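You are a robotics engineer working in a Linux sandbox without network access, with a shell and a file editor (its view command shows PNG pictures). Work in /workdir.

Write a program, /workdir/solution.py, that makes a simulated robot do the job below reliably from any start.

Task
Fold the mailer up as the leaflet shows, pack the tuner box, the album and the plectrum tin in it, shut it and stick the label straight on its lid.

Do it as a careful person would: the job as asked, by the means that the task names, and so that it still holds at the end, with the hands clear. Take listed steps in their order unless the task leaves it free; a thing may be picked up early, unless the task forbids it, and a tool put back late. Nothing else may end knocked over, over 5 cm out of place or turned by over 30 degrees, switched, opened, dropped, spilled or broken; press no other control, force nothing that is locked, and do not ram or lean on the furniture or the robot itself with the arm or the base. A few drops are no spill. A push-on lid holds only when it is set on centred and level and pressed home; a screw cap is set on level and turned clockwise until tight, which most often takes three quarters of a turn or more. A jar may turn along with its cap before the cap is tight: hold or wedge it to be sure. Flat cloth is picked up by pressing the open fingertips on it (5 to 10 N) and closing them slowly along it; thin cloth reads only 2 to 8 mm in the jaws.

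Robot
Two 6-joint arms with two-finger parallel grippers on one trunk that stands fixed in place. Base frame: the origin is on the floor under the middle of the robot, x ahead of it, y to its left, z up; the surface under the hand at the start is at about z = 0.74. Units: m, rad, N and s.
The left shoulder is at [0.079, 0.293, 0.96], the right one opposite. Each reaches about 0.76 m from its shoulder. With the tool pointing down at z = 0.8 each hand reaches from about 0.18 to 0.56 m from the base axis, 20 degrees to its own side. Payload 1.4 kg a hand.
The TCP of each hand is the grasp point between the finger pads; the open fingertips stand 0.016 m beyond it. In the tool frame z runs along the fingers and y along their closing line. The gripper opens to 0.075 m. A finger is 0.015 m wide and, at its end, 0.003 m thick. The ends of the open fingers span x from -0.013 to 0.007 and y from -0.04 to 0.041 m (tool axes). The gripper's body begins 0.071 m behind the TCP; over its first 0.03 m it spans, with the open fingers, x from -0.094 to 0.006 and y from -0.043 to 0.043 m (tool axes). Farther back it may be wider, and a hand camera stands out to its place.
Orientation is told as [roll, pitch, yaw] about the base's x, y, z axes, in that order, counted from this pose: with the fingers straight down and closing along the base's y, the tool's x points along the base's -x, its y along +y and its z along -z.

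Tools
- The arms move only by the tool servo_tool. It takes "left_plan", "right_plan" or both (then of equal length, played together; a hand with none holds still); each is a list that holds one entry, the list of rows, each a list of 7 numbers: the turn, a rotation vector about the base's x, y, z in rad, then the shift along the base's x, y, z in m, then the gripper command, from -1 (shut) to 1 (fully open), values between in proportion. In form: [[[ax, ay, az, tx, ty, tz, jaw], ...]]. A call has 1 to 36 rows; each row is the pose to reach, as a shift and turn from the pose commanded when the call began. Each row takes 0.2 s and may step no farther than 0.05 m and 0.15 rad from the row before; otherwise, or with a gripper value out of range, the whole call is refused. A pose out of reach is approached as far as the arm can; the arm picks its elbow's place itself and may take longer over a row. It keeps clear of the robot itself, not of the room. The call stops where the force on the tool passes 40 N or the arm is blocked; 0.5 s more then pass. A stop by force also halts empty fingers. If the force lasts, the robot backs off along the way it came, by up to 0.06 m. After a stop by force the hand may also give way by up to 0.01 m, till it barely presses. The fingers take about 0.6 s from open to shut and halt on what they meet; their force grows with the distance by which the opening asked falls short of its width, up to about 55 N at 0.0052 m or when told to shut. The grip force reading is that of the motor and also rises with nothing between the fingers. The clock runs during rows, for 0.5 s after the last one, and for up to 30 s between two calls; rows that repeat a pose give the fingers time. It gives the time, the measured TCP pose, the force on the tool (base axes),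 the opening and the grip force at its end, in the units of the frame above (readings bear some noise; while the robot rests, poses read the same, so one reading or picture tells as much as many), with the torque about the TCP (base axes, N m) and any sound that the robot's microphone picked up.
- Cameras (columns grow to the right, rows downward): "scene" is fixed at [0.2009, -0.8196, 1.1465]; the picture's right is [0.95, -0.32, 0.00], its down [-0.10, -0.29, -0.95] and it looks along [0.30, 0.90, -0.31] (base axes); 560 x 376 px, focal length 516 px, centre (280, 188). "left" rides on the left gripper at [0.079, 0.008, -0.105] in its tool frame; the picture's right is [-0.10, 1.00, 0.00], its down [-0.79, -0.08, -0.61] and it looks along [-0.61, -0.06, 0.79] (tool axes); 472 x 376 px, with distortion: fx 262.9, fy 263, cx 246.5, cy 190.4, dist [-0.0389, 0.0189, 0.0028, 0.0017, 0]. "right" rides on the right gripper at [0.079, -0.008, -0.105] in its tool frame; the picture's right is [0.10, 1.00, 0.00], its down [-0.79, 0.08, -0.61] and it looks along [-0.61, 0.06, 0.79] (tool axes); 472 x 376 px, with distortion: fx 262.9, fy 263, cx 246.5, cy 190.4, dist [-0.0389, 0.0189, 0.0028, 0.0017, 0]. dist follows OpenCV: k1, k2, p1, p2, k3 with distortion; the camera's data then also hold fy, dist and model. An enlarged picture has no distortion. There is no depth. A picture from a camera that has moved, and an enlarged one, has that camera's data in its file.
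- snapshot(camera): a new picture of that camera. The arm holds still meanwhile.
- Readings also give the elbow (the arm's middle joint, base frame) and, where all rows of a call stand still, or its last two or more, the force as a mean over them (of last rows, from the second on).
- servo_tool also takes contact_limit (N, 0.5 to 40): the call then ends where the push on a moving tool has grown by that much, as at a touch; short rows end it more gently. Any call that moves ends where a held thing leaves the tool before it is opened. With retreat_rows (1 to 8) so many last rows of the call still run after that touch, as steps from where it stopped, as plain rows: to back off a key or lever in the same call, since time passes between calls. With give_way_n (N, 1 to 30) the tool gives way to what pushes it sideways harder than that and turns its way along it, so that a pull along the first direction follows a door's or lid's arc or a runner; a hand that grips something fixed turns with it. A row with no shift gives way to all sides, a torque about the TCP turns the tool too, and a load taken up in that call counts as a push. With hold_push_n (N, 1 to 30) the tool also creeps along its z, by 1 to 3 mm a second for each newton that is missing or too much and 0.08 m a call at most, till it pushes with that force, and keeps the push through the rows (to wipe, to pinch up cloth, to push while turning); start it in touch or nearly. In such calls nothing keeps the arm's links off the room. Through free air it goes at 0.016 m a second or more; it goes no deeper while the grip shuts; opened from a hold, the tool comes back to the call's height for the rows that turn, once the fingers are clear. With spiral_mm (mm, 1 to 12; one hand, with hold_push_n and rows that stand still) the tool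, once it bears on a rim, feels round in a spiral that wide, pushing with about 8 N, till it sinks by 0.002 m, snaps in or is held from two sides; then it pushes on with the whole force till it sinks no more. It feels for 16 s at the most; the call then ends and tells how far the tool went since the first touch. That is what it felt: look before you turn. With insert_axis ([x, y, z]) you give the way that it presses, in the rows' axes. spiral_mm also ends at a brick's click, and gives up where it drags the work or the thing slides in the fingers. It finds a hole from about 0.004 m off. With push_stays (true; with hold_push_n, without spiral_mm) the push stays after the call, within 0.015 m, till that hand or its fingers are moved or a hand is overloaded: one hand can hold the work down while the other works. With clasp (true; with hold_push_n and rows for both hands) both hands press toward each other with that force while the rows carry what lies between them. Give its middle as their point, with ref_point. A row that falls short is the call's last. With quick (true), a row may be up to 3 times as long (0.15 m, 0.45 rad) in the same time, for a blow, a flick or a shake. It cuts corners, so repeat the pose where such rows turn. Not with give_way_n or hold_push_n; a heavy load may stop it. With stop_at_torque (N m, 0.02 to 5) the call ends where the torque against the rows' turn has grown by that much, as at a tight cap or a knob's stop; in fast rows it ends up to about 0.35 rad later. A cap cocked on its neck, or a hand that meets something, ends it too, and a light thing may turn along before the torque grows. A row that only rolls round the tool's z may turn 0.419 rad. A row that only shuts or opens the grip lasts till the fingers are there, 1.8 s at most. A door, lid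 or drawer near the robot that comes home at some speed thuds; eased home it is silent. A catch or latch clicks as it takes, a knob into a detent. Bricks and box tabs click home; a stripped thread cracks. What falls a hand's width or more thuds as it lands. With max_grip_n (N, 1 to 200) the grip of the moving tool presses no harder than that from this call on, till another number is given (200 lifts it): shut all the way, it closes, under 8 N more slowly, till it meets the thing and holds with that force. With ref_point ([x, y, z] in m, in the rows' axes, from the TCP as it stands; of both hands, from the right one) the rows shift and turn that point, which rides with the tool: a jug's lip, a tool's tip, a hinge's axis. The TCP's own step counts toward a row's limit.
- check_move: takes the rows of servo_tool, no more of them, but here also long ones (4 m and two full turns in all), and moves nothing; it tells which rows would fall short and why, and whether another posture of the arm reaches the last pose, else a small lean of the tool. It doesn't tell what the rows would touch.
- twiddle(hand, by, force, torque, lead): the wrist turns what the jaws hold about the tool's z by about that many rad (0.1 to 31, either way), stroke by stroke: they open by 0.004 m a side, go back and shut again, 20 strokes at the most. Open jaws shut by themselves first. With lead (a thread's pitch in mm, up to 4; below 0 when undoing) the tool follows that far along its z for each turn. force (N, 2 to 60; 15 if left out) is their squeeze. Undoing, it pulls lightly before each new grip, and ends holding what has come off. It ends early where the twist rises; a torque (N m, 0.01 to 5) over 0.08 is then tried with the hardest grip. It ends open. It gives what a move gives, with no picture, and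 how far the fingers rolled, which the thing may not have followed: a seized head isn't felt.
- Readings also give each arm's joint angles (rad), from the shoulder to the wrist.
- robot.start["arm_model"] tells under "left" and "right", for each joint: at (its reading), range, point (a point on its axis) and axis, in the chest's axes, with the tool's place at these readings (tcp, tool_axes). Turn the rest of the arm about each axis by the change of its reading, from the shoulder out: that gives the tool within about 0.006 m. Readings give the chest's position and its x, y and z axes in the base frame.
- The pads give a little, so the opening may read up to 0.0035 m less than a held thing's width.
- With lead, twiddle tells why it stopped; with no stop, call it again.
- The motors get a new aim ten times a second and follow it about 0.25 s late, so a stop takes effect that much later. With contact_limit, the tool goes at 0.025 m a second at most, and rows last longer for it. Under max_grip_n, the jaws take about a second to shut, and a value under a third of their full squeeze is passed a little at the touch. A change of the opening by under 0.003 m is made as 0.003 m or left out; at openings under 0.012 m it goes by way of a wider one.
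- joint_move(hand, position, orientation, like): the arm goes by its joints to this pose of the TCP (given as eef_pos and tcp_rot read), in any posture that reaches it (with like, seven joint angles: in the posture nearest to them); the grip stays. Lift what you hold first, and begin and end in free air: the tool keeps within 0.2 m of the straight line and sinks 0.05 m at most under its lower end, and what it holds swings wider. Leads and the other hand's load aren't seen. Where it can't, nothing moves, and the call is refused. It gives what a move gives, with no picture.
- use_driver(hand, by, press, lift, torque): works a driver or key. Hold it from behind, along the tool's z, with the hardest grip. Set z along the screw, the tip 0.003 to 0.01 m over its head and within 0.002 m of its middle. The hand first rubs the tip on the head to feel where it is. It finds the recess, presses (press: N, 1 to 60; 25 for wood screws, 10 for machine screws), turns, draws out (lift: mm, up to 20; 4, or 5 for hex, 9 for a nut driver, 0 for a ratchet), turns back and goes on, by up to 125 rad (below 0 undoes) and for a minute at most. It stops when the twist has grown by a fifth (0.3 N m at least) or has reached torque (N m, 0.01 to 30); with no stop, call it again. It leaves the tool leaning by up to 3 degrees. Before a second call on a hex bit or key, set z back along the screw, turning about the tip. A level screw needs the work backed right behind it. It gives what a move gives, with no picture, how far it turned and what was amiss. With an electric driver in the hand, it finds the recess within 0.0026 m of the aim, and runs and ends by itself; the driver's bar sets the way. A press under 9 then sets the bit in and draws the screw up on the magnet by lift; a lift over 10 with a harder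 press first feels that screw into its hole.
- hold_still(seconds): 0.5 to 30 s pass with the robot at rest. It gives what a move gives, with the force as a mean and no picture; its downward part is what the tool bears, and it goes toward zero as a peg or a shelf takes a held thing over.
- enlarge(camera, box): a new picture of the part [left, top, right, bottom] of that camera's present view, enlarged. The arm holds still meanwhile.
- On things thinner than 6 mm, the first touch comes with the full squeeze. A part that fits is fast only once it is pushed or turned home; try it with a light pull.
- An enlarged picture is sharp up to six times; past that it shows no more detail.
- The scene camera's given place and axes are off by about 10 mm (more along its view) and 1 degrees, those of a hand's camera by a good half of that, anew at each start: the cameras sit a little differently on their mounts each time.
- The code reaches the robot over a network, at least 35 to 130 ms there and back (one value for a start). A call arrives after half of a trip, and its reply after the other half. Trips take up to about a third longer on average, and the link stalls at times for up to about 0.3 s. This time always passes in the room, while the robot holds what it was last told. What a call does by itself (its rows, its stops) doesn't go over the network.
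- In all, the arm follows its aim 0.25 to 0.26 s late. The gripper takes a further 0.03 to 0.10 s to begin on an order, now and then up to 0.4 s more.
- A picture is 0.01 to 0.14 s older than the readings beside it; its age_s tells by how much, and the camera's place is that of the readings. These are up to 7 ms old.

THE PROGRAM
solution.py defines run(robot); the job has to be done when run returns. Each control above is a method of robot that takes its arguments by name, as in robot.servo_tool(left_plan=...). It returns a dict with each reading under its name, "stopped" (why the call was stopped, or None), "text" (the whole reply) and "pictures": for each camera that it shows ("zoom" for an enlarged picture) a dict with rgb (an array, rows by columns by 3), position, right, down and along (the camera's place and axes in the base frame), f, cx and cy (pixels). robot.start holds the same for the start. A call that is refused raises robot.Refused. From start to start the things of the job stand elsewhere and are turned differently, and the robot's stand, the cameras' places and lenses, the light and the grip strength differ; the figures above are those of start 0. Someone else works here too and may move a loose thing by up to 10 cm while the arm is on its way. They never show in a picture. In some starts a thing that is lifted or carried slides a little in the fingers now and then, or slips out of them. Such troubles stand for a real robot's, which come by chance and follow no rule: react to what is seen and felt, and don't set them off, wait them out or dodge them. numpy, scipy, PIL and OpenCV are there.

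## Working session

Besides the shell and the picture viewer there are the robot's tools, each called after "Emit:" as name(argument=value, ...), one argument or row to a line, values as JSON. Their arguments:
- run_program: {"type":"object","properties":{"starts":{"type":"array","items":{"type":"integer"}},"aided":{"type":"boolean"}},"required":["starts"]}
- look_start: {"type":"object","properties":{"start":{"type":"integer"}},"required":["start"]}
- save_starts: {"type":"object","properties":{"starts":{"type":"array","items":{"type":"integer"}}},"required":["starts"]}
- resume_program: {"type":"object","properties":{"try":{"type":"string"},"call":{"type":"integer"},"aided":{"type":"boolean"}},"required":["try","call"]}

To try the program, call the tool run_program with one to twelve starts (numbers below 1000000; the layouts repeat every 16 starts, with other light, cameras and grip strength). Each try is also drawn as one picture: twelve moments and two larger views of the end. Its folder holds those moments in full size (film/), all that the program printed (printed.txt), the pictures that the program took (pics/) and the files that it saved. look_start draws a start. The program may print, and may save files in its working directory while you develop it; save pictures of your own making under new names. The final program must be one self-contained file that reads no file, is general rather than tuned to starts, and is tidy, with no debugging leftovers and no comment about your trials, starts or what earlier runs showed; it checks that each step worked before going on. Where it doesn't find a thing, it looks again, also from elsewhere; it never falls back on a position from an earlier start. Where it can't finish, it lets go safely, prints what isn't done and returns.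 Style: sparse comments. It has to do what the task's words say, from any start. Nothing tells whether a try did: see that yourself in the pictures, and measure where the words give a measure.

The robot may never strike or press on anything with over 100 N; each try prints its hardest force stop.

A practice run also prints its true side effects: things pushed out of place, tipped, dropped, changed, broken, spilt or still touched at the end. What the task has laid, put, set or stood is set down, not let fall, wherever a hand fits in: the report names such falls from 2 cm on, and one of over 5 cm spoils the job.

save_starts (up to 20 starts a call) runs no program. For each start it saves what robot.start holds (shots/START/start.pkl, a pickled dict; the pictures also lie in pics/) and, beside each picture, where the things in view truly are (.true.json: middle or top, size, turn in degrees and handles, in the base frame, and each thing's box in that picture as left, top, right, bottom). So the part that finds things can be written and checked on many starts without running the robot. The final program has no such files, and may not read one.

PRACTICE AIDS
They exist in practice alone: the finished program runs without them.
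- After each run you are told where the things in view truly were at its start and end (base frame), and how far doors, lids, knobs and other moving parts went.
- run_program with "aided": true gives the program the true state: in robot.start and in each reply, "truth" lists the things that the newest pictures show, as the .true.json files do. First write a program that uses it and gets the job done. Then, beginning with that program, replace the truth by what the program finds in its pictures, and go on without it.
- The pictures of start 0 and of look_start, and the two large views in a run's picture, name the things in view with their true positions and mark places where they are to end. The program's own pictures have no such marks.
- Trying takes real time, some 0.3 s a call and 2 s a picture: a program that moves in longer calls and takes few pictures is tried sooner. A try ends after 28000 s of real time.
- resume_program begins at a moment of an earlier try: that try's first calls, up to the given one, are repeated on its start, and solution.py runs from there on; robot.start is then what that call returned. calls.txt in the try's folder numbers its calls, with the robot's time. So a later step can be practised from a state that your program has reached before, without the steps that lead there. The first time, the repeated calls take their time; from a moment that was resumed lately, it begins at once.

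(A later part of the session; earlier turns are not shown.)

```bash
cd /workdir; cat src/table.py src/label.py src/main.py
```

```text
STATION = np.array([0.365, 0.008, -4 * D])  # where the mailer suits both arms best
GRIP = 25.0  # N on the things to be packed
DRAG = 10.0  # N with which each hand presses on the blank to slide it


def placed(x):
    return pose(rv(Z * x[2]), [x[0], x[1], TABLE])


class Table(Folds):
    """Finding the things on the table and moving them about."""

    def overview(self):
        """Finds the things to be packed and the label, and maps the free table."""
        self.edge = self.corners()[:, 0].min() - 0.01
        views = []
        for arm, point, way in ((self.left, (0.68, 0.06), (0.7, -0.25)), (self.left, (0.5, 0.33), (0.3, 0)), (self.left, (0.3, 0.3), (0.1, 0)),
                                (self.right, (0.68, -0.06), (0.7, 0.25)), (self.right, (0.44, -0.31), (0.25, 0))):
            self.watch(arm, [*point, TABLE], [*way, -1], 0.4)
            views.append(self.picture(arm.name))
        views.append(self.picture("scene"))
        for name in ITEMS:
            self.seek_item(name, views)
        self.seek_label(views)
        self.bare = bare_table(views) | covered([item.corners() for item in self.items.values()], 0.015) | covered(flat_outlines(self.M), 0.009)
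        self.bare &= ~covered([self.fixed], 0.012)

    def search(self, find, views, spots):
        """What find makes of these pictures, or else of new ones taken of these spots."""
        found = find(views) if views else None
        for spot in spots:
            if found is not None:
                break
            arm = self.left if spot[1] > -0.03 else self.right
            self.watch(arm, [*spot[:2], TABLE], [0.3, 0, -1], 0.33)
            found = find([self.picture(arm.name), self.picture("scene")])
        return found

    def seek_item(self, name, views=()):
        last = [self.items.pop(name).T[:2, 3]] if name in self.items else []
        spots = last + [(0.33, 0.25), (0.55, 0.2), (0.45, 0.45), (0.35, 0.0), (0.45, -0.3)]
        item = self.search(lambda v: find_item(v, name, GRID[..., 0] > self.edge), views, spots)
        require(item, "the %s was not found" % name)
        self.items[name] = item

    def seek_label(self, views=()):
        last = [] if self.label is None else [self.label[:2, 3]]
        label = self.search(find_label, views, last + [(0.5, -0.25), (0.5, -0.42), (0.5, 0.3)])
        require(label is not None, "the label was not found")
        self.label = label
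        feeder = Block(self.label @ pose(np.eye(3), [0.026, 0, -FEEDER[2]]), FEEDER)
        self.fixed = np.vstack([feeder.points(), Block(self.label, [*LABEL, 0.001]).points()])

    def best_station(self, edge):
        """The handiest place for the mailer that is clear of the feeder and the leaflet and behind that edge."""
        room = cv2.distanceTransform((self.bare | (GRID[..., 0] < 0.35)).astype(np.uint8), cv2.DIST_L2, 5) * CELL
        rim = each(frames(np.eye(4), self.angles)[RIM_PANEL[RIM_CUT]], RIM_AT[RIM_CUT])
        rim = rim[rim[:, 2] < 0.03]

        def cost(x):
            P = app(placed(x), rim)
            near = np.maximum(0.02 - room[tuple((cells(P) // 16)[:, ::-1].T)], 0)
            return np.sum(((x - STATION) / [0.015, 0.025, 7 * D]) ** 2) + np.sum((near / 0.012) ** 2) + (max(edge - P[:, 0].min(), 0) / 0.004) ** 2
        return placed(min((STATION + np.subtract(k, (7, 4, 4)) * [0.007, 0.01, 3 * D] for k in np.ndindex(16, 9, 9)), key=cost))

    def make_room(self):
        """Sets aside what lies where the blank and the hands are to go, and slides the blank into place."""
        stations = self.best_station(self.edge), self.best_station(self.edge - 0.05), placed(STATION)
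        outlines = [P for M in stations for t in (0, 0.33, 0.67, 1) for P in flat_outlines(blend(self.M, M, t))[::1 if t else 99]]
        needed = covered(outlines, 0.02) | covered([P for M in stations for P in flat_outlines(M)], 0.05)
        for name in sorted(ITEMS, key=lambda n: -self.items[n].T[1, 3]):
            if (covered([self.items[name].corners()]) & needed).any():
                self.set_aside(name, *self.fetch(name))
        self.drag_to(stations[0])

    def grip_plan(self, arm, name):
        item, choices = self.items[name], []
        things, opening = self.things([name]), min(item.size[1] + 0.026, 0.075)
        reach = item.T[:3, 3] - arm.chain.point[0]
        for s in (-1, 1):
            along, across = s * item.T[:3, 0], s * item.T[:3, 1]
            leans = [(Y, -across, 9), (Y, 0.0, 15), (Z, -Z * np.cos(0.33) - along * np.sin(0.33), 6)]
            offset = -np.sign(along @ reach) * ramp(np.linalg.norm(reach[:2]), (0.5, 0.6), (0, item.size[0] / 2 - 0.018))
            down = Aim(item.T[:3, 3] + offset * along + 0.002 * Z, leans=leans, opening=opening, things=things, other=self.occupied(self.other(arm)))
            choices.append([Aim(down.at + 0.05 * Z, leans=leans, opening=opening, things=things), down])
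        return self.plan(arm, choices, 10)

    def draw_near(self, arm, name):
        """Drags an item that lies too far out for a good grip toward the shoulder."""
        item = self.items[name]
        top, inward = item.T[:3, 3] + item.size[2] * Z, unit((arm.chain.point[0] - item.T[:3, 3]) * [1, 1, 0])
        aims = [Aim(p, leans=[(Z, -Z, 2)], push=push, things=self.things([name]))
                for p, push in ((top + 0.04 * Z, NO_PUSH), (top, -6 * Z), (top + 0.06 * inward, 3 * inward - 6 * Z))]
        plan = self.plan(arm, [aims], 4)
        self.hold(plan, 6)
        self.follow(plan, [2], 0.005)
        self.lift_off(arm, shift(arm.at, 0.05 * Z))
        item.T = shift(item.T, 0.06 * inward)
        self.seek_item(name)

    def find_near(self, name, view):
        item = self.items[name]
        return find_item([view], name, covered([item.corners()], 0.04), item.T[2, 3] - TABLE)

    def fetch(self, name):
        """Takes an item across its width; gives the arm and the item's pose in the hand."""
        for _ in range(5):
            item = self.items[name]
            arm = self.left if item.T[1, 3] > -0.1 else self.right
            plan = self.grip_plan(arm, name)
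            if plan.costs[1] > 35 and np.linalg.norm((item.T[:3, 3] - arm.chain.point[0])[:2]) > 0.56:
                self.draw_near(arm, name)
                continue
            self.travel(arm, plan.Q[0], plan.aims[0].opening)
            self.settle(arm, tol=0.002, tries=2)
            seen = self.find_near(name, self.picture(arm.name))
            if seen is None:
                self.seek_item(name)
                continue
            self.items[name], error = seen, seen.T[:3, 3] - item.T[:3, 3]
            twist = (yaw_of(seen.T) - yaw_of(item.T) + np.pi / 2) % np.pi - np.pi / 2
            if np.linalg.norm(error) > 0.015 or abs(twist) > 0.2:
                continue
            above, down = [shift(turn(Z, item.T[:3, 3], twist) @ T, error) for T in plan.poses]
            self.move({arm: Way(above)})
            self.land(arm, down)
            self.move({arm: Way(shift(arm.goal, 0.002 * Z))})
            self.move({arm: Way(opening=0.0)}, hold=6, max_grip_n=GRIP)
            if abs(arm.width - item.size[1]) < 0.007:
                across = unit(arm.at[:3, 1] * [-1, -1, 0])
                middle = seen.T[:3, 3] + across * (across @ (arm.at[:3, 3] - seen.T[:3, 3]))
                del self.items[name]
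                self.carrier = arm
                return arm, inv(arm.at) @ pose(np.c_[np.cross(across, Z), across, Z], middle)
            self.move({arm: [Way(opening=0.075), Way(), Way(), Way(above)]}, max_grip_n=200)
            self.seek_item(name)
        raise Failed("the %s could not be picked up" % name)

    def put_plan(self, arm, held, width, T, offsets, firm, up=Z):
        """How to set a held thing down at T, by way of a row of offsets."""
        leans, things = [(held[:3, 0], T[:3, 0], firm), (held[:3, 2], up, 40)], self.things()
        aims = [Aim(T[:3, 3] + d, held[:3, 3], leans, width + 0.01, things=things, other=self.occupied(self.other(arm))) for d in (*offsets, 0)]
        return self.plan(arm, [aims], 2)

    def put(self, name, held, plan):
        """Carries an item along a plan, sets it down and sees where it lies."""
        arm, width = plan.arm, ITEMS[name][1]
        for leg in (lambda: self.move({arm: Way(shift(arm.goal, 0.04 * Z), speed=0.015)}),
                    lambda: self.travel(arm, plan.Q[0], 0.0, 0.035),
                    lambda: self.move({arm: [Way(T, speed=0.02) for T in plan.poses[:2]]}),
                    lambda: self.move({arm: [Way(T, speed=0.008) for T in (*plan.poses[1:-1], shift(plan.poses[-1], 0.012 * Z))]})):
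            last = Block(arm.at @ held, ITEMS[name])
            leg()
            if arm.width < width - 0.008:
                self.carrier, self.items[name] = None, last
                self.move({arm: Way(shift(arm.goal, 0.03 * Z), width + 0.01)}, max_grip_n=200)
                return self.seek_item(name)
        self.land(arm, plan.poses[-1])
        self.move({arm: Way(opening=width + 0.01)}, hold=2, max_grip_n=200)
        T = plan.poses[-1] @ held
        self.carrier, self.items[name] = None, Block(pose(rv(Z * yaw_of(T)), T[:3, 3]), ITEMS[name])
        self.move({arm: [Way(T, speed=0.012) for T in plan.poses[-2:0:-1]]})
        self.items[name] = self.find_near(name, self.picture(arm.name)) or self.items[name]

    def set_aside(self, name, arm, held):
        here = (arm.at @ held)[:3, 3]
        taken = covered([item.corners() for item in self.items.values()] + flat_outlines(self.M) + flat_outlines(placed(STATION)), 0.075)
        free = cv2.erode((self.bare & (GRID[..., 0] > self.edge)).astype(np.uint8), np.ones((31, 31), np.uint8)).astype(bool) & ~taken
        reach = np.linalg.norm(GRID - arm.chain.point[0][:2], axis=-1)
        cost = np.linalg.norm(GRID - here[:2], axis=-1) + 3 * np.abs(reach - np.clip(reach, 0.26, 0.45)) + 3 * np.maximum(0.39 - arm.side * GRID[..., 1], 0) + ~free
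        spot = np.r_[GRID[np.unravel_index(cost.argmin(), cost.shape)], TABLE]
        inward = yaw_of(np.c_[arm.chain.point[0] - spot])
        plan = self.put_plan(arm, held, ITEMS[name][1], placed([*spot[:2], inward]), [0.05 * Z, 0.04 * Z], 2)
        self.put(name, held, plan)

    def drag_to(self, goal):
        """Slides the flat blank with the fingertips of both hands."""
        arms = self.left, self.right
        for _ in range(5):
            distance, angle = gap(self.M, goal)
            if distance < 0.011 and angle < 3.5 * D:
                return
            plans = {}
            for a in arms:
                leans, points = [(Z, unit([0.1, -0.25 * a.side, -1]), 2)], [app(blend(self.M, goal, t), [0.01, 0.135 * a.side, THICK]) for t in (0, 0.5, 1)]
                aims = [Aim(p, leans=leans, push=-DRAG * Z, things=self.things()) for p in points]
                plans[a] = self.plan(a, [[Aim(points[0] + 0.03 * Z, leans=leans, things=self.things())] + aims], 4)
            for a in arms:
                self.travel(a, plans[a].Q[0], 0.0)
                self.land(a, plans[a].poses[1])
            pull = {a: 0.45 * DRAG * (p.aims[3].at - p.aims[1].at) / max(np.linalg.norm(p.aims[3].at - p.aims[1].at), 0.008) for a, p in plans.items()}
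            self.move({a: [Way(push=-DRAG * Z), Way(push=pull[a] - DRAG * Z), *[Way(T, speed=0.006) for T in p.poses[2:]]] for a, p in plans.items()})
            for _ in range(3):
                short = {a: (p.poses[3] - a.at)[:3, 3] * [1, 1, 0] for a, p in plans.items()}
                if max(map(np.linalg.norm, short.values())) > 0.004:
                    self.move({a: Way(shift(a.goal, 0.8 * d), speed=0.004) for a, d in short.items()})
            self.move({a: Way(push=-DRAG * Z) for a in arms})
            self.move({a: [Way(pose(a.goal[:3, :3], a.at[:3, 3]), push=NO_PUSH), Way(shift(a.at, 0.05 * Z))] for a in arms})
            self.M = goal
            self.park(*arms)
            self.look(0.024)
        raise Failed("the blank could not be slid into place")

    def footprint(self, name):
        return app(inv(self.M), self.items[name].corners()).T[:2]

    def packed(self, name):
        """Whether an item lies in the mailer, clear of where the lid's flaps come down."""
        u, v = self.footprint(name)
        return np.abs(v).max() < 0.09 and -0.052 < u.min() and u.max() < 0.068

    def pack(self, name, v, level):
        """Lays an item in the mailer at v, on what lies there up to that level or else to the left of it."""
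        if name not in self.items:
            self.seek_item(name)
        beside = [self.footprint(n)[1].max() + ITEMS[name][0] / 2 + 0.006 for n in self.items if n != name and self.packed(n) and not level]
        v = min(max([v, *beside]), 0.054)
        for _ in range(5):
            if self.packed(name):
                self.park(self.left, self.right)
                self.look()
                return
            arm, held = self.fetch(name)
            T = self.M @ pose(rv(Z * arm.side * np.pi / 2), [-0.002, v, THICK + level])
            over, low = [(z - level) * Z - ahead * self.way(1, 0) for z, ahead in ((0.085, 0.015), (0.05, 0.012))]
            # The hand leans away from the upright lid, which its wrist would meet.
            plan = self.put_plan(arm, held, ITEMS[name][1], T, [over + self.way(0, 1) * (0.2 * arm.side - v), over, low], 25, self.way(-0.12, 0, 1))
            if max(plan.costs[:-1]) > 15 or plan.costs[-1] > 90:
                self.set_aside(name, arm, held)
            else:
                self.put(name, held, plan)
        raise Failed("the %s is not packed" % name)


ROOT = pose(np.c_[Z, -X, -Y], [0, 0, 0])  # the pinched label in the hand: x along it, z out of its face
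LID = 0.0655  # height of the shut lid
FIELD = np.array([0.002, -0.02])  # where on the lid the leaflet has the label


class Label(Table):
    """Taking the label off its feeder and sticking it on the lid."""

    def peel_plan(self, arm):
        R = self.label[:3, :3] @ rv(Y * 35 * D)
        keys = (-0.04, 0.01, 0.026), (0, 0, 0.026), (0.005, 0.014, 0), (0.011, 0.028, 0), (0.02, 0.05, 0), (0.035, 0.08, 0), (0.035, 0.12, 0), (0.035, 0.16, 0)
        aims = [Aim(app(self.label, [NIP - LABEL[0] / 2 + x, 0, z]), leans=[(-Y, R[:, 2], 25), (Z, R[:, 0], 15)], opening=opening,
                    things=self.things(["feeder"]), other=self.occupied(self.other(arm))) for x, z, opening in keys]
        return self.plan(arm, [aims], 2)

    def peel(self, arm):
        """Pinches the label's free end, rising as it tilts between the pads, and peels it off its backing."""
        self.seek_label()
        plan = self.peel_plan(arm)
        self.travel(arm, plan.Q[0], 0.026)
        self.settle(arm)
        view = self.picture(arm.name)
        seen, share = fit_label([view], self.label)
        require(share > 0.45 and gap(seen, self.label)[0] < 0.02, "the label has moved")
        # This slanting view tells the label's direction well, but not its distance.
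        ray = unit((self.label - view.T)[:3, 3])
        seen = shift(seen, ray * (ray @ (self.label - seen)[:3, 3] + 0.002 * self.pinches))
        self.pinches += 1
        plan.poses = [seen @ inv(self.label) @ T for T in plan.poses]
        self.follow(plan, (0, 1), 0.004)
        self.settle(arm)
        self.follow(plan, [2], 0.003)
        self.move({arm: Way()}, hold=3)
        self.follow(plan, range(3, 8), 0.004)
        self.peeled = True

    def lay_plan(self, arm, root, sag, pitches):
        """Sets the label's far end down first and lets the rest down behind it."""
        far, u, choices = self.spot(FIELD[0] + LABEL[0] / 2 - 0.002, FIELD[1], LID), self.way(1, 0), []
        for p in np.array(pitches) * D:
            leans = [(root[:3, 1], self.way(0, 1), 60), (root[:3, 0], u * np.cos(p) - Z * np.sin(p), 12), (root[:3, 0], u, 1.5)]
            hang, aims = (p + 0.8 * sag, p + sag), []
            for slopes, up in ((hang, 0.025), (hang, 0), ((0.8 * p, 0.7 * p), 0), ((0.57 * p, 0.35 * p), 0), ((0.33 * p, 0), 0), ((0, 0), 0.001)):
                reach, drop = bent(LABEL[0] - NIP, [p, *slopes])
                aims.append(Aim(far - reach * u + (drop + up) * Z, root[:3, 3], leans, things=self.things(), other=self.occupied(self.other(arm))))
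            choices.append(aims)
        plan = self.plan(arm, choices, 2)
        plan.pitch = pitches[plan.choice]
        return plan

    def see_held_label(self, arm, root, sag):
        """How the label sits in the hand and hangs, as seen together with the mailer."""
        points = [self.spot(u, v, z) for u in (-0.07, 0.07) for v in (-0.11, 0.11) for z in (0, 0.17)]
        views = [v for v in (self.zoom(c, points, 0.01) for c in (self.other(arm).name, "scene")) if v]
        fit = Fit(views, self.M, self.angles, self.locked)
        fit.refine((14, 9, 5, 3, 3), {}, 0.001)
        if fit.share < 0.4:
            fit = self.look(0.016)
            views = fit.views
        self.M = fit.M
        for k, view in enumerate(views):
            view.T = inv(fit.camera(k))
        x, share = fit_rim(views, [v.im[..., 2] for v in views], lambda x: app(arm.at @ nudge(root, x), hanging(sag + x[6])),
                           (0.008, 0.005, 0.003, 0.04, 0.1, 0.08, 0.15))
        return nudge(root, x), sag + x[6], share

    def stick_label(self):
        helper, arm = self.left, self.right
        self.park(helper)
        if not self.peeled:
            self.peel(arm)
        root, sag = ROOT, 0.15
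        plan = self.lay_plan(arm, root, sag, (35, 45, 55))
        self.travel(arm, arm.chain.ik(shift(plan.poses[0], 0.03 * Z), plan.Q[0])[0], 0.0, 0.05)
        self.watch(helper, self.spot(0.02, -0.02, 0.1), self.way(-0.45, -0.55, -0.7), 0.25)
        for _ in range(3):
            root, sag, share = self.see_held_label(arm, root, sag)
            self.peeled = share > 0.3
            require(self.peeled, "the label isn't in the hand")
            plan = self.lay_plan(arm, root, sag, [plan.pitch])
            self.follow(plan, [0])
            self.settle(arm)
        for T in plan.poses[1:]:
            self.move({arm: Way(T, speed=0.003)})
            self.settle(arm, tries=1)
        hold = self.dab_plan(helper, [(FIELD[0] + 0.01, FIELD[1] + 0.005)], 0.0, 10, (-0.3, -0.5))
        self.travel(helper, hold.Q[0], 0.0)
        self.land(helper, hold.poses[1])
        self.move({helper: Way(push=-10 * Z)})
        self.move({arm: Way(opening=0.016)}, hold=2)
        self.peeled = False
        self.move({arm: [Way(shift(arm.goal, -back * self.way(1, 0) - down * Z), speed=0.003)
                         for back, down in ((0.006, 0.003), (0.012, 0.006), (0.02, 0.008), (0.03, 0.008), (0.045, 0.005), (0.06, -0.02))]})
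        self.let_up(hold)
        self.park(helper, arm)

    def dab_plan(self, arm, spots, opening, force, lean):
        choices, things, other = [], self.things(["lid", "tuck"]), self.occupied(self.other(arm))
        for s in (-1, 1):
            leans, aims = [(Z, self.way(*lean, -1), 2), (Y * s, self.way(0, 1), 20 if opening else 0)], []
            for p in spots:
                aims += [Aim(self.spot(*p, LID + 0.025), leans=leans, opening=opening, other=other),
                         Aim(self.spot(*p, LID), leans=leans, opening=opening, push=-force * Z, things=things, other=other)]
            choices.append(aims)
        return self.plan(arm, choices, 8)

    def dab(self, arm, spots, opening, force):
        """Presses on the lid with the fingertips, at one spot after another; gives how far it stood proud."""
        plan = self.dab_plan(arm, spots, opening, force, (0.1, -0.2 * arm.side))
        poses = self.approach(plan)
        for above, down in zip(poses[::2], poses[1::2]):
            self.move({arm: [Way(above), Way(shift(down, -0.003 * Z), speed=0.005), Way(push=-force * Z)]}, hold=2)
            proud = (arm.at - down)[2, 3]
            self.move({arm: [Way(push=NO_PUSH), Way(above, speed=0.01)]})
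        DEV('proud', proud * 1000)
        return proud

    def smooth_label(self):
        self.look()
        for opening in (0.016, 0.054):
            self.dab(self.right, [FIELD + [u, 0] for u in (0, 0.022, 0.044, -0.022, -0.044)], opening, 8)
        self.park(self.right)


def run(robot):
    job = Job(robot)
    steps = job.steps()
    for k, (_, step, *args) in enumerate(steps):
        trouble = job.attempt(step, *args)
        if trouble:
            job.peeled = False
            job.attempt(job.let_go)
            print("Stopped because %s. Not done: %s." % (trouble, ", ".join(s[0] for s in steps[k:])))
            return
    print("The mailer is packed, shut and labelled.")
```

```bash
cd /workdir; cat src/hands.py src/motion.py; cat tr.sh
```

```text
PARK = np.array([17, -24, 92, 82, 76, -86]) * D  # high to the side, with the camera on the work
HOLD = 20.0  # N with which a hand holds the mailer down


def ramp(x, xs, ys):
    return float(np.interp(x, xs, ys))


class Hands(World):
    """Planned moves among the things on the table."""

    def __init__(self, robot):
        super().__init__(robot)
        self.fixed = NOTHING  # points of the label feeder
        self.items, self.label = {}, None
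        self.carrier = None  # the arm that holds an item
        self.peeled = False  # whether the right hand holds the label
        self.pinches = 0  # how often it has reached for it

    def other(self, arm):
        return self.right if arm is self.left else self.left

    def degrees(self, name):
        return self.angles[name] / D

    def spot(self, u, v, z=0.0):
        return app(self.M, [u, v, z])

    def way(self, u, v, z=0.0):
        return self.M[:3, :3] @ unit([u, v, z])

    def frame(self, name, **angles):
        return self.M @ panel_poses({**self.angles, **angles})[name]

    def things(self, skip=(), **angles):
        poses = panel_poses({**self.angles, **angles})
        card = [app(self.M @ poses[n], P) for n, P in PANEL_POINTS.items() if n not in skip]
        P = np.vstack(card + [self.fixed] * ("feeder" not in skip) + [item.points() for n, item in self.items.items() if n not in skip])
        return P[P[:, 2] > TABLE + 0.005]

    def occupied(self, arm):
        """The points that an arm's motors are told to take up."""
        return arm_points(arm, motor_angles(arm, arm.q_goal[None], arm.push)[0], arm.opening)

    def travel(self, arm, q, opening=None, room=0.025):
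        """Goes to a posture through free air."""
        opening = arm.opening if opening is None else opening
        for _ in range(3):
            self.resync(arm)
            Q, _ = route(arm, arm.q_goal, q, max(opening, arm.opening, arm.width), self.things(), self.occupied(self.other(arm)), room)
            done = self.move({arm: [Way(arm.chain.fk(p), opening, NO_PUSH, 0.035) for p in between(Q, 2)[1:]]}, again=0)
            if done and gap(arm.at, arm.goal)[0] < 0.017:
                return
        raise Failed("the way was blocked")

    def park(self, *arms):
        for a in arms:
            if np.abs(a.q - PARK).max() > 0.1:
                self.travel(a, PARK)

    def watch(self, arm, point, way, distance):
        """Points a hand's camera at a place, along that way."""
        camera = nudge(self.lenses[arm.name].on_hand, arm.mount)
        ray = camera[:3, :3] @ unit([0, -0.25, 1])
        aim = Aim(point, camera[:3, 3] + distance * ray, [(ray, unit(way), 6)], 0.075, things=self.things(),
                  other=self.occupied(self.other(arm)), firm=0.1, room=0.04, touch=False)
        self.travel(arm, self.plan(arm, [[aim]], 1).Q[0], 0.075)

    def land(self, arm, T):
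        """Comes down from just above T until the tips rest on what lies there."""
        self.move({arm: Way(shift(T, 0.009 * Z), speed=0.005)})
        self.settle(arm)
        self.move({arm: Way(shift(T, -0.004 * Z), speed=0.003)})
        arm.rest()

    def lift_off(self, arm, T):
        self.move({arm: Way(push=NO_PUSH)})
        arm.rest()
        self.move({arm: Way(T, speed=0.02)})

    def let_up(self, hold):
        self.lift_off(hold.arm, hold.poses[0])

    def plan_hold(self, arm, spots, things, other, brace=NO_PUSH):
        """Where and how a hand can press the mailer down, clear of the other hand's work."""
        choices, lean = [], self.way(0.15, -0.5 * arm.side, -1)
        for p in spots:
            down = Aim(self.spot(*p, THICK), leans=[(Z, lean, 2)], push=brace - HOLD * Z, things=things, other=other)
            above = Aim(down.at + 0.03 * Z - 0.02 * lean, leans=down.leans, things=self.things(), touch=False, room=0.01)
            choices.append([above, down])
        return self.plan(arm, choices, 8)

    def hold(self, plan, force=HOLD):
        arm = plan.arm
        self.travel(arm, plan.Q[0], 0.0)
        self.land(arm, plan.poses[1])
        self.move({arm: Way(push=-force * Z)})

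    def work(self, arm, ways, **options):
        """Moves one hand; if the other holds the mailer down, it leans against the push."""
        holder = self.other(arm)
        if holder.push[2] > -5:
            return self.move({arm: ways}, **options)
        push, brace = arm.push, []
        for w in ways:
            push = push if w.push is None else np.asarray(w.push, float)
            brace.append(Way(push=holder.push * Z - 0.75 * push * [1, 1, 0]))
        return self.move({arm: ways, holder: brace}, **options)

    def sight(self, arm):
        """Where this hand's camera sees the mailer."""
        view = self.picture(arm.name)
        fit = Fit([view], self.M, self.angles, self.locked)
        fit.refine((14, 9, 5, 3, 3), {n: 4 * D for n, a in self.angles.items() if a > 0.3}, 0.015)
        near = app(inv(self.M), arm.at[:3, 3]) * [1, 1, 0]
        seen = shift(fit.M, app(view.T @ fit.camera(0) @ fit.M, near) - app(fit.M, near))
        if fit.share < 0.35:
            return self.look(0.016).M
        self.M = fit.M
        return seen

    def approach(self, plan):
        """Goes to a plan's first posture and gives its poses, moved to where this hand sees the mailer."""
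        arm = plan.arm
        self.travel(arm, plan.Q[0], plan.aims[0].opening)
        self.settle(arm, tol=0.002, tries=2)
        moved = self.sight(arm) @ inv(plan.M)
        distance, angle = gap(moved @ plan.poses[1], plan.poses[1])
        require(distance < 0.03 and angle < 12 * D, "the mailer has moved")
        plan.poses, plan.M = [moved @ T for T in plan.poses], moved @ plan.M
        return plan.poses

    def plan(self, arm, choices, smooth):
        plan = Plan(arm, choices, smooth=smooth)
        plan.M = self.M
        return plan

    def follow(self, plan, keys, speed=0.008, loaded=True, **options):
        ways = [Way(plan.poses[k], plan.aims[k].opening, plan.aims[k].push * loaded, speed) for k in keys]
        return self.work(plan.arm, ways, **options)


SIDES = ("left", "right")
LAG = np.array([0.006, 0.028, 0.019, 0.025, 0.021, 0.020])  # rad a joint trails by friction
KP = np.array([80.0, 80.0, 80.0, 10.0, 10.0, 10.0])  # N m / rad
SAG = np.array([0, 0, 0.14, 0.33, 0.06, 0]) * D  # rad / N m
FLEX = np.array([0.12, 0.1, 0.08, 0.25, 0.4, 0]) * D  # rad / N m under a push
LASH = np.array([0.13, 0.1, 0.06, 0.1, 0.12, 0.25]) * D
TIP = 0.016
WRIST = np.array([-0.044, 0, -0.182])
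MOTOR = 1.8  # how far the wrist's motor stands out, in lengths of its bracket
NO_PUSH = np.zeros(3)


def tool(z, x, p):
    """Fingertip pose at p with the fingers along z and the camera's side toward x."""
    z = unit(z)
    x = unit(np.asarray(x, float) - z * np.dot(x, z))
    return pose(np.c_[x, np.cross(z, x), z], p)


def shift(T, d):
    return pose(T[:3, :3], T[:3, 3] + d)


def blend(A, B, t):
    w = logr(B[:3, :3] @ A[:3, :3].T)
    return pose(rv(w * t) @ A[:3, :3], A[:3, 3] + t * (B[:3, 3] - A[:3, 3]))


def gap(A, B):
    return np.linalg.norm(A[:3, 3] - B[:3, 3]), np.linalg.norm(logr(A[:3, :3] @ B[:3, :3].T))


TO_TIP = pose(np.eye(3), [0, 0, TIP])


class Arm:
    """One arm. Poses are those of the fingertips; at and goal are true ones, cmd is the motors' own."""

    def __init__(self, name, start):
        self.name = name
        self.side = 1 if name == "left" else -1
        self.chain = Chain(start["arm_model"][name], np.array(start["chest position"]))
        self.chain.T0 = self.chain.T0 @ TO_TIP
        self.zero = np.zeros(6)  # joint zero errors
        self.mount = np.zeros(6)  # camera mount error
        self.lead = np.zeros(6)  # how far each joint's friction is taken up, -1 to 1
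        self.push = NO_PUSH
        self.lever = np.zeros(3)  # where on the hand the push acts
        self.read(start)
        self.opening = self.width
        self.rebase()

    def bend(self, q, lead):
        """What sag and backlash add to the joint readings."""
        T, J, p = self.chain.fk(q, True)
        masses = [(1.0, (p[2] + p[3]) / 2, 3), (0.5, p[4], 4), (0.4, p[5], 5), (0.7, app(T, [-0.04, 0, -0.12]), 6)]
        load = [sum(m * 9.8 * np.cross(c - p[j], -Z) @ J[3:, j] for m, c, k in masses if k > j) for j in range(6)]
        return SAG * load - LASH * np.clip(lead, -1, 1) - FLEX * self.torques(T, J)

    def torques(self, T, J):
        return J.T @ np.r_[self.push, np.cross(T[:3, :3] @ self.lever, self.push)]

    def read(self, r):
        R = Rot.from_euler("xyz", r[self.name + "_tcp_rot"]).as_matrix() @ DOWN
        self.reported = pose(R, r[self.name + "_eef_pos"]) @ TO_TIP
        q = np.array(r[self.name + "_joint angles"])[self.chain.idx]
        self.q_motor = self.chain.ik(self.reported, q, 0)[0]
        self.q = self.q_motor + self.zero + self.bend(self.q_motor, self.lead)
        self.at = self.chain.fk(self.q)
        self.force = np.array(r[self.name + "_ft_force"])
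        self.width = r[self.name + "_width"]

    def rebase(self, cmd=None):
        self.cmd, self.goal, self.q_goal = self.reported if cmd is None else cmd, self.at, self.q
        self.lead, self.push = np.zeros(6), NO_PUSH

    def rest(self, keep_turn=True):
        """Takes the place where the tips have met something as the goal."""
        self.goal = pose((self.goal if keep_turn else self.at)[:3, :3], self.at[:3, 3])
        self.q_goal, self.lead = self.chain.ik(self.goal, self.q)[0], np.zeros(6)

    def command(self, T, push):
        """The command that brings the tips to T, allowing for friction and for the push wanted."""
        q, _ = self.chain.ik(T, self.q_goal)
        self.lead = np.clip(self.lead + (q - self.q_goal) / 0.003, -1, 1)
        self.goal, self.q_goal, self.push = T, q, push
        return self.aim()

    def aim(self):
        T, J, _ = self.chain.fk(self.q_goal, True)
        q = self.q_goal - self.zero - self.bend(self.q_goal, self.lead) + LAG * self.lead + self.torques(T, J) / KP
        return self.chain.fk(np.clip(q, self.chain.lo + 0.015, self.chain.hi - 0.015))

    def correction(self):
        e = np.clip(self.q_goal - self.q, -0.03, 0.03)
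        ahead = self.lead * LAG
        new = np.where(e * ahead > 0, ahead + e, np.sign(e) * LAG * 0.8)
        self.lead = np.where(np.abs(e) > [0.0012, 0.002, 0.002, 0.004, 0.004, 0.008], new, ahead) / LAG
        return self.aim()

    def solids(self, q=None, width=None):
        """Convex pieces that make up the hand, then those of the arm."""
        T, _, p = self.chain.fk(self.q if q is None else q, True)
        hand = [app(T, s) for s in hand_solids(self.width if width is None else width)]
        motor = app(T, WRIST) + MOTOR * (p[4] - app(T, WRIST))
        links = [(p[0] - 0.03 * Z, p[1], 0.05), (p[1], p[2], 0.045), (p[2], p[3], 0.045), (p[3], motor, 0.042), (motor, p[5], 0.04)]
        return hand, [np.vstack([a + r * BALL, b + r * BALL]) for a, b, r in links]


def slab(x0, x1, y0, y1, z):
    return [(x, y, z) for x in (x0, x1) for y in (y0, y1)]


BALL = np.array([unit(np.subtract(p, 1)) for p in np.ndindex(3, 3, 3) if p != (1, 1, 1)])
FINGER = [(0, -0.006, 0.003), (-0.027, -0.031, 0.008), (-0.051, -0.052, 0.018), (-0.067, -0.094, 0.026), (-0.085, -0.094, 0.029)]


def hand_solids(width):
    out = []
    for s in (-1, 1):
        cuts = [slab(x, 0.006, s * width / 2, s * (width / 2 + t), z) for z, x, t in FINGER]
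        out += [a + b for a, b in zip(cuts, cuts[1:])]
    half = max(0.046, width / 2 + 0.03)
    out.append(slab(-0.098, 0.006, -half, half, -0.085) + slab(-0.098, 0.006, -0.046, 0.046, -0.11))
    out.append(slab(-0.095, -0.014, -0.03, 0.03, -0.11) + slab(-0.075, -0.014, -0.03, 0.03, -0.17))
    out.append(slab(-0.02, 0.11, -0.02, 0.02, -0.115) + slab(-0.02, 0.11, -0.02, 0.02, -0.15))
    return [np.array(s) for s in out]


class Way:
    """A waypoint: pose, jaw opening and push on the surroundings; None keeps the last."""

    def __init__(self, T=None, opening=None, push=None, speed=0.03):
        self.T, self.opening, self.push, self.speed = T, opening, push, speed


class Body:
    """Both arms, moved by waypoints."""

    def __init__(self, robot):
        self.robot = robot
        self.arms = {h: Arm(h, robot.start) for h in SIDES}
        self.left, self.right = self.arms["left"], self.arms["right"]
        self.reply = robot.start
        self.clicks = 0

    def send(self, rows, again=2, **options):
        """Plays rows of commands; after a stop by force it takes them up again that many times."""
        count = len(next(iter(rows.values())))
        for a in range(0, count, 36):
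            plans, first = {}, {h: self.arms[h].cmd for h in rows}
            for h, part in rows.items():
                arm, part = self.arms[h], part[a:a + 36]
                C = arm.cmd @ inv(TO_TIP)
                plans[h + "_plan"] = [[
                    [*map(float, logr(T[:3, :3] @ C[:3, :3].T)), *map(float, (T @ inv(TO_TIP) - C)[:3, 3]),
                     float(np.clip(w / 0.0375 - 1, -1, 1))] for T, w in part]]
                arm.cmd = part[-1][0]
            self.reply = self.robot.servo_tool(**plans, **options)
            self.clicks += self.reply["text"].count("click")
            for arm in self.arms.values():
                arm.read(self.reply)
            short = re.findall(r"(left|right) hand out of reach.*?\(row (\d+):.*?short by ([\d.]+) m", self.reply["text"])
            stop = re.search(r"row (\d+).*(left the tool|force on the tool)", self.reply["stopped"] or "")
            if stop and (again or "left" in stop[2]):
                still = {h: [(arm.cmd, arm.opening)] for h, arm in self.arms.items() if h not in rows}
                for arm in self.arms.values():
                    arm.cmd = arm.reported
                if still:
                    self.play(still)
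                done = a + min(int(stop[1]), count - a - 1)
                return self.play({h: part[done:] for h, part in rows.items()}, again=again - ("force" in stop[2]), **options)
            if self.reply["stopped"]:
                for arm in self.arms.values():
                    arm.rebase()
                return False
            if short:
                k = min(int(row) for _, row, _ in short)
                for h in rows:
                    A, B = (first[h], *[T for T, _ in rows[h][a:]])[k - 1:k + 1]
                    left = sum(float(d) for g, row, d in short if g == h and int(row) == k)
                    self.arms[h].rebase(blend(B, A, min(1.0, left / (gap(A, B)[0] + 1e-6))))
                return False
        return True

    def play(self, rows, **options):
        """Sends commands, with rows put in where a step would be too long."""
        last = {h: self.arms[h].cmd for h in rows}
        out = {h: [] for h in rows}
        for i in range(len(next(iter(rows.values())))):
            steps = [gap(last[h] @ inv(TO_TIP), rows[h][i][0] @ inv(TO_TIP)) for h in rows]
            n = int(max(max(d / 0.047, a / 0.14) for d, a in steps)) + 1
            for h in rows:
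                T, w = rows[h][i]
                out[h] += [(blend(last[h], T, (k + 1) / n), w) for k in range(n)]
                last[h] = T
        return self.send(out, **options)

    def move(self, ways, hold=0, **options):
        """ways maps arms to waypoints; the arms' n-th waypoints are reached together."""
        ways = {a: w if isinstance(w, list) else [w] for a, w in ways.items()}
        rows = {a.name: [] for a in ways}
        for i in range(max(map(len, ways.values()))):
            legs, n = {}, 1
            for a, ws in ways.items():
                w = ws[i] if i < len(ws) else Way()
                T = a.goal if w.T is None else w.T
                push = a.push if w.push is None else np.asarray(w.push, float)
                d, ang = gap(a.goal, T)
                n = max(n, int(np.ceil(max(d / w.speed, ang / 0.12, np.linalg.norm(push - a.push) / 3) - 1e-6)))
                legs[a] = (a.goal, T, a.push, push, a.opening)
                a.opening = a.opening if w.opening is None else w.opening
            for a, (A, B, f, g, was) in legs.items():
                for t in np.arange(1, n + 1) / n:
                    rows[a.name].append((a.command(blend(A, B, t), f + t * (g - f)), was + t * (a.opening - was)))
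        for h in rows:
            rows[h] += rows[h][-1:] * hold
        return self.play(rows, **options)

    def settle(self, *arms, tol=0.0012, tries=3):
        for _ in range(tries):
            off = [a for a in arms if gap(a.at, a.goal)[0] > tol]
            if not off:
                break
            self.play({a.name: [(a.correction(), a.opening)] for a in off})

    def resync(self, arm):
        """In free air: if the hand is far from where it was sent, gives the motors an absolute command."""
        distance, angle = gap(arm.at, arm.goal)
        if distance < 0.017 and angle < 0.08:
            return False
        arm.rebase()
        try:
            self.reply = self.robot.joint_move(hand=arm.name, position=self.reply[arm.name + "_eef_pos"], orientation=self.reply[arm.name + "_tcp_rot"],
                                               like=self.reply[arm.name + "_joint angles"])
        except self.robot.Refused:
            return True
        arm.read(self.reply)
        return True
#!/bin/bash
# tr.sh run from to hand keys : compact trace
python3 - "$@" <<'E'
import sys,re,glob
r,a,b,h=sys.argv[1:5]; keys=sys.argv[5].split(',') if len(sys.argv)>5 else []
f=glob.glob('/workdir/runs/%s/trace.txt'%r)[0]
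for l in open(f):
    n,s=l.split()[:2]
    if int(a)<=int(n)<=int(b) and s in h:
        d=eval(l[l.index('{'):].replace('np.float64','')); t=re.sub(r'(cmd|q) \[[^]]*\] ?','',l[:l.index('{')]); t=re.sub(r'\s+',' ',t).replace('[ ','[').replace('. ',' ').replace('.]',']')
        print(t,' '.join('%s=%s'%(k,d[k]) for k in keys if k in d))
E
```

```bash
cd /workdir; ./tr.sh 096_start71 420 452 lr box,outer_r,top_r,inner_r | cut -c1-230; echo; cat /tmp/k3.py; diff <(grep -n "" keep_095.py | cut -d: -f2-) <(cat keep_096.py) | head -80
```

```text
420 l goal [-67.8 70.5 86.9] at [-66.3 69.9 86.2] push [0 0 0] F [3.2 0.1 -0.2] w 0.0399  box=[1.0, -2.5, -0.4, 0.0]
422 l goal [-67.1 40.3 35.3] at [-67.8 40.2 34.2] push [0 0 0] F [-0.9 2.4 1.4] w 0.0023  box=[0.1, -6.1, -0.4, 0.0]
423 l goal [-67.1 40.3 35.3] at [-67.5 40 34.3] push [0 0 0] F [-1.5 1 2 ] w 0.0023  box=[0.1, -7.1, -0.4, 0.0]
424 l goal [-67.1 40.3 35.3] at [-66.3 40.4 35.6] push [0 0 -12] F [-1.1 4.8 17.6] w 0.0023  box=[0.1, -7.1, -0.4, 0.0]
425 l goal [-66.3 40.4 35.6] at [-66.1 40.7 35.6] push [0 0 -12] F [1.1 0.6 12.5] w 0.0023  box=[0.1, -7.1, -0.4, 0.0]
426 r goal [-29.4 -265.7 43 ] at [-42.4 -265.9 35.6] push [0 0 0] F [0.8 -0.1 1.2] w 0.0  box=[0.1, -7.1, -0.4, 0.0]
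427 r goal [-29.4 -265.7 43 ] at [-32 -264.6 38.4] push [0 0 0] F [-0.6 -0.3 -0.4] w 0.0  box=[0.1, -7.1, -0.4, 0.0]
428 r goal [-29.4 -265.7 43 ] at [-24.4 -266.3 44.4] push [0 0 0] F [-0.7 0.4 -1.9] w 0.0  box=[0.1, -7.1, -0.4, 0.0]
430 r goal [-30.3 -256.1 6.5] at [-36.2 -256.5 2.1] push [0 0 0] F [-1.9 -0.2 1.5] w 0.0  box=[3.2, 0.8, -0.3, 0.0]
430 l goal [-63.3 48.1 35.6] at [-63.4 48.4 35.6] push [0 0 -12] F [2.6 -0.9 11.6] w 0.0023  box=[3.2, 0.8, -0.3, 0.0]
431 l goal [-60.5 51.8 49.2] at [-62 54.6 44.7] push [0 0 0] F [-2.6 -0.8 0.1] w 0.0023  box=[3.0, 4.8, -0.3, 5.0]
432 r goal [-30.3 -227.1 6.5] at [-31.9 -227.8 1.7] push [0 0 0] F [-1.6 0.2 2 ] w 0.0  box=[3.0, 4.8, -0.3, 5.0]
433 l goal [-63.3 48.1 35.6] at [-65.5 50.3 35.7] push [0 0 -12] F [3.5 0.7 13.1] w 0.0023  box=[1.0, 3.7, -0.3, 0.0] outer_r=9.2 top_r=7.8 inner_r=7.1
433 r goal [-27.5 -225.4 20.3] at [-34.7 -223.2 18.7] push [-0 2.5 0.6] F [1.7 -2.7 -2.7] w 0.0  box=[1.0, 3.7, -0.3, 0.0] outer_r=9.2 top_r=7.8 inner_r=7.1
434 r goal [-10.5 -116.6 105.9] at [-21.4 -116.4 100 ] push [-0 1.6 -0.3] F [-2 -1.6 0.1] w 0.026  box=[5.2, 1.8, 0.7, 0.0]
434 l goal [-61.2 46.1 35.6] at [-63.4 47.8 35.4] push [0 -1.2 -12 ] F [1.6 0.3 9.8] w 0.0023  box=[5.2, 1.8, 0.7, 0.0]
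438 l goal [-64.3 43.8 35.6] at [-67.5 44.9 33.5] push [0 0 0] F [0.7 0.5 -0.6] w 0.0023  box=[1.3, -1.7, -0.2, 0.0]
439 l goal [-67.5 44.9 33.5] at [-67.4 45.5 33.7] push [0 0 0] F [-0.2 -0.4 0.5] w 0.0302  box=[1.3, -1.7, -0.2, 0.0]
440 l goal [-68 69 85.5] at [-58.2 66.6 90.1] push [0 0 0] F [-1.1 -0.9 -1.4] w 0.0302  box=[1.3, -1.7, -0.2, 0.0] outer_r=4.7
441 r goal [-16.5 -119.8 105.9] at [-24.2 -122.1 99.1] push [0 0 0] F [-0.8 -1.3 -0.2] w 0.026  box=[1.3, -1.7, -0.2, 0.0] outer_r=4.7
442 r goal [-24.2 -122.1 99.1] at [-24.5 -123 98.6] push [0 0 0] F [0.4 0.7 1.1] w 0.046  box=[1.3, -1.7, -0.2, 0.0] outer_r=4.7
443 r goal [-33.2 -137.8 154.9] at [-28.7 -136.7 159.2] push [0 0 0] F [-0 -0.7 -0.9] w 0.046  box=[1.3, -1.7, -0.2, 0.0]
444 l goal [-96.4 205.6 380.3] at [-98.6 205.9 384.5] push [0 0 0] F [-0.7 -0.8 -1.2] w 0.0302  box=[1.3, -1.7, -0.2, 0.0] outer_r=4.7 top_r=37.0
445 r goal [-52.3 -245.8 380.3] at [-56.4 -247.9 380.2] push [0 0 0] F [0.2 1.2 -2.3] w 0.046  box=[1.3, -1.7, -0.2, 0.0]
449 l goal [-67.8 70.5 86.9] at [-74.1 75.3 82.1] push [0 0 0] F [1.1 0.4 2.3] w 0.0403  box=[0.3, -3.2, -0.4, 0.0]
450 l goal [-67.8 70.5 86.9] at [-67.6 68.9 86.6] push [0 0 0] F [0.6 1 -1.2] w 0.0403  box=[0.3, -3.2, -0.4, 0.0]
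452 l goal [-67.2 40.2 35.1] at [-68.6 40.5 33.8] push [0 0 0] F [-1.9 2 1.1] w 0.0023  box=[-0.2, -5.7, -0.6, 0.0]

import glob,re,numpy as np,sys
for f in sorted(glob.glob('/workdir/runs/09[05]_*/trace.txt')):
    for l in open(f):
        m=re.match(r'(\d+) ([lr]) goal \[([^]]*)\] at \[([^]]*)\] cmd \[[^]]*\] push \[([^]]*)\]',l)
        if not m: continue
        g,a,p=[np.array(m[k].split(),float) for k in (3,4,5)]
        if abs(abs(p[1])-2.5)<0.15 and abs(p[2]-0.6)<0.15 and abs(g[1])>200:
            d=eval(l[l.index('{'):].replace('np.float64','')); h=m[2]
            o,t,i=[d.get(n+'_'+h,np.nan) for n in('outer','top','inner')]
            z=63*np.sin(np.radians(o))+6*np.sin(np.radians(o+t))+63*np.sin(np.radians(o+t+i))
            print(f.split('/')[-2],m[1],h,'goal',g,'at',a,'box',d.get('box'),o,t,i,'edge z %.1f  rel hand %.1f'%(z,z-a[2]))
1648c1648
<             for a, tilt, up, opening in ((12, 42, 0.018, 0), (26, 42, 0.018, 0), (42, 40, 0.018, 0), (58, 34, 0, 0), (74, 28, 0, 0.012), (89, 24, 0, 0.026)):
---
>             for a, tilt, up, opening in ((12, 42, 0.022, 0), (26, 42, 0.027, 0), (42, 40, 0.027, 0), (58, 34, 0, 0), (74, 28, 0, 0.012), (89, 24, 0, 0.026)):
1650c1650
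<                 at = app(T, [ramp(a, [20, 90], [-0.03, -0.01]), k * (0.241 if up else 0.223), 0])
---
>                 at = app(T, [ramp(a, [20, 90], [-0.03, -0.01]), k * (0.241 if up else ramp(a, [74, 89], [0.214, 0.219])), 0])
1981c1981
<         keys = (-0.04, 0.01, 0.026), (0, 0, 0.026), (0, 0, 0), (0.008, 0.02, 0), (0.02, 0.05, 0), (0.035, 0.08, 0), (0.035, 0.12, 0), (0.035, 0.16, 0)
---
>         keys = (-0.04, 0.01, 0.026), (0, 0, 0.026), (0.005, 0.014, 0), (0.011, 0.028, 0), (0.02, 0.05, 0), (0.035, 0.08, 0), (0.035, 0.12, 0), (0.035, 0.16, 0)
1987c1987
<         """Pinches the label's free end and peels it off its backing."""
---
>         """Pinches the label's free end, rising as it tilts between the pads, and peels it off its backing."""
2002c2002
<         self.follow(plan, [2])
---
>         self.follow(plan, [2], 0.003)
2335c2335
<         top = pose(arm.goal[:3, :3], [*(wall - 0.0025 * self.way(0, arm.side))[:2], TABLE + 0.066])
---
>         top = pose(arm.goal[:3, :3], [*wall[:2], TABLE + 0.066])
2337,2339c2337,2343
<         self.land(arm, top)
<         self.move({arm: Way(push=-27 * Z)}, hold=2, again=0)
<         self.lift_off(arm, shift(top, 0.04 * Z))
---
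>         for out in (-0.001, 0.004, -0.006):
>             self.land(arm, shift(top, out * self.way(0, arm.side)))
>             self.move({arm: Way(push=-27 * Z)}, hold=2, again=0)
>             met = arm.at[2, 3] > TABLE + 0.055
>             self.lift_off(arm, shift(top, 0.04 * Z))
>             if met:
>                 return
2346c2350
<         begun = self.degrees(outer) > 30
---
>         begun = self.degrees(outer) > 30 and self.degrees(top) + self.degrees(inner) > 60
2359c2363,2367
<         self.follow(plan, range(1 if begun else 3, len(plan.Q) - 3), 0.005)
---
>             self.follow(plan, range(3, 9), 0.005)
>             self.expect(**{outer: 87, top: 6, inner: 6})
>             self.look(0.004, **{outer: (0, 93)})
>             require(self.degrees(outer) > 55, "a side wall slipped off the finger")
>         self.follow(plan, range(1 if begun else 9, len(plan.Q) - 3), 0.005)
```

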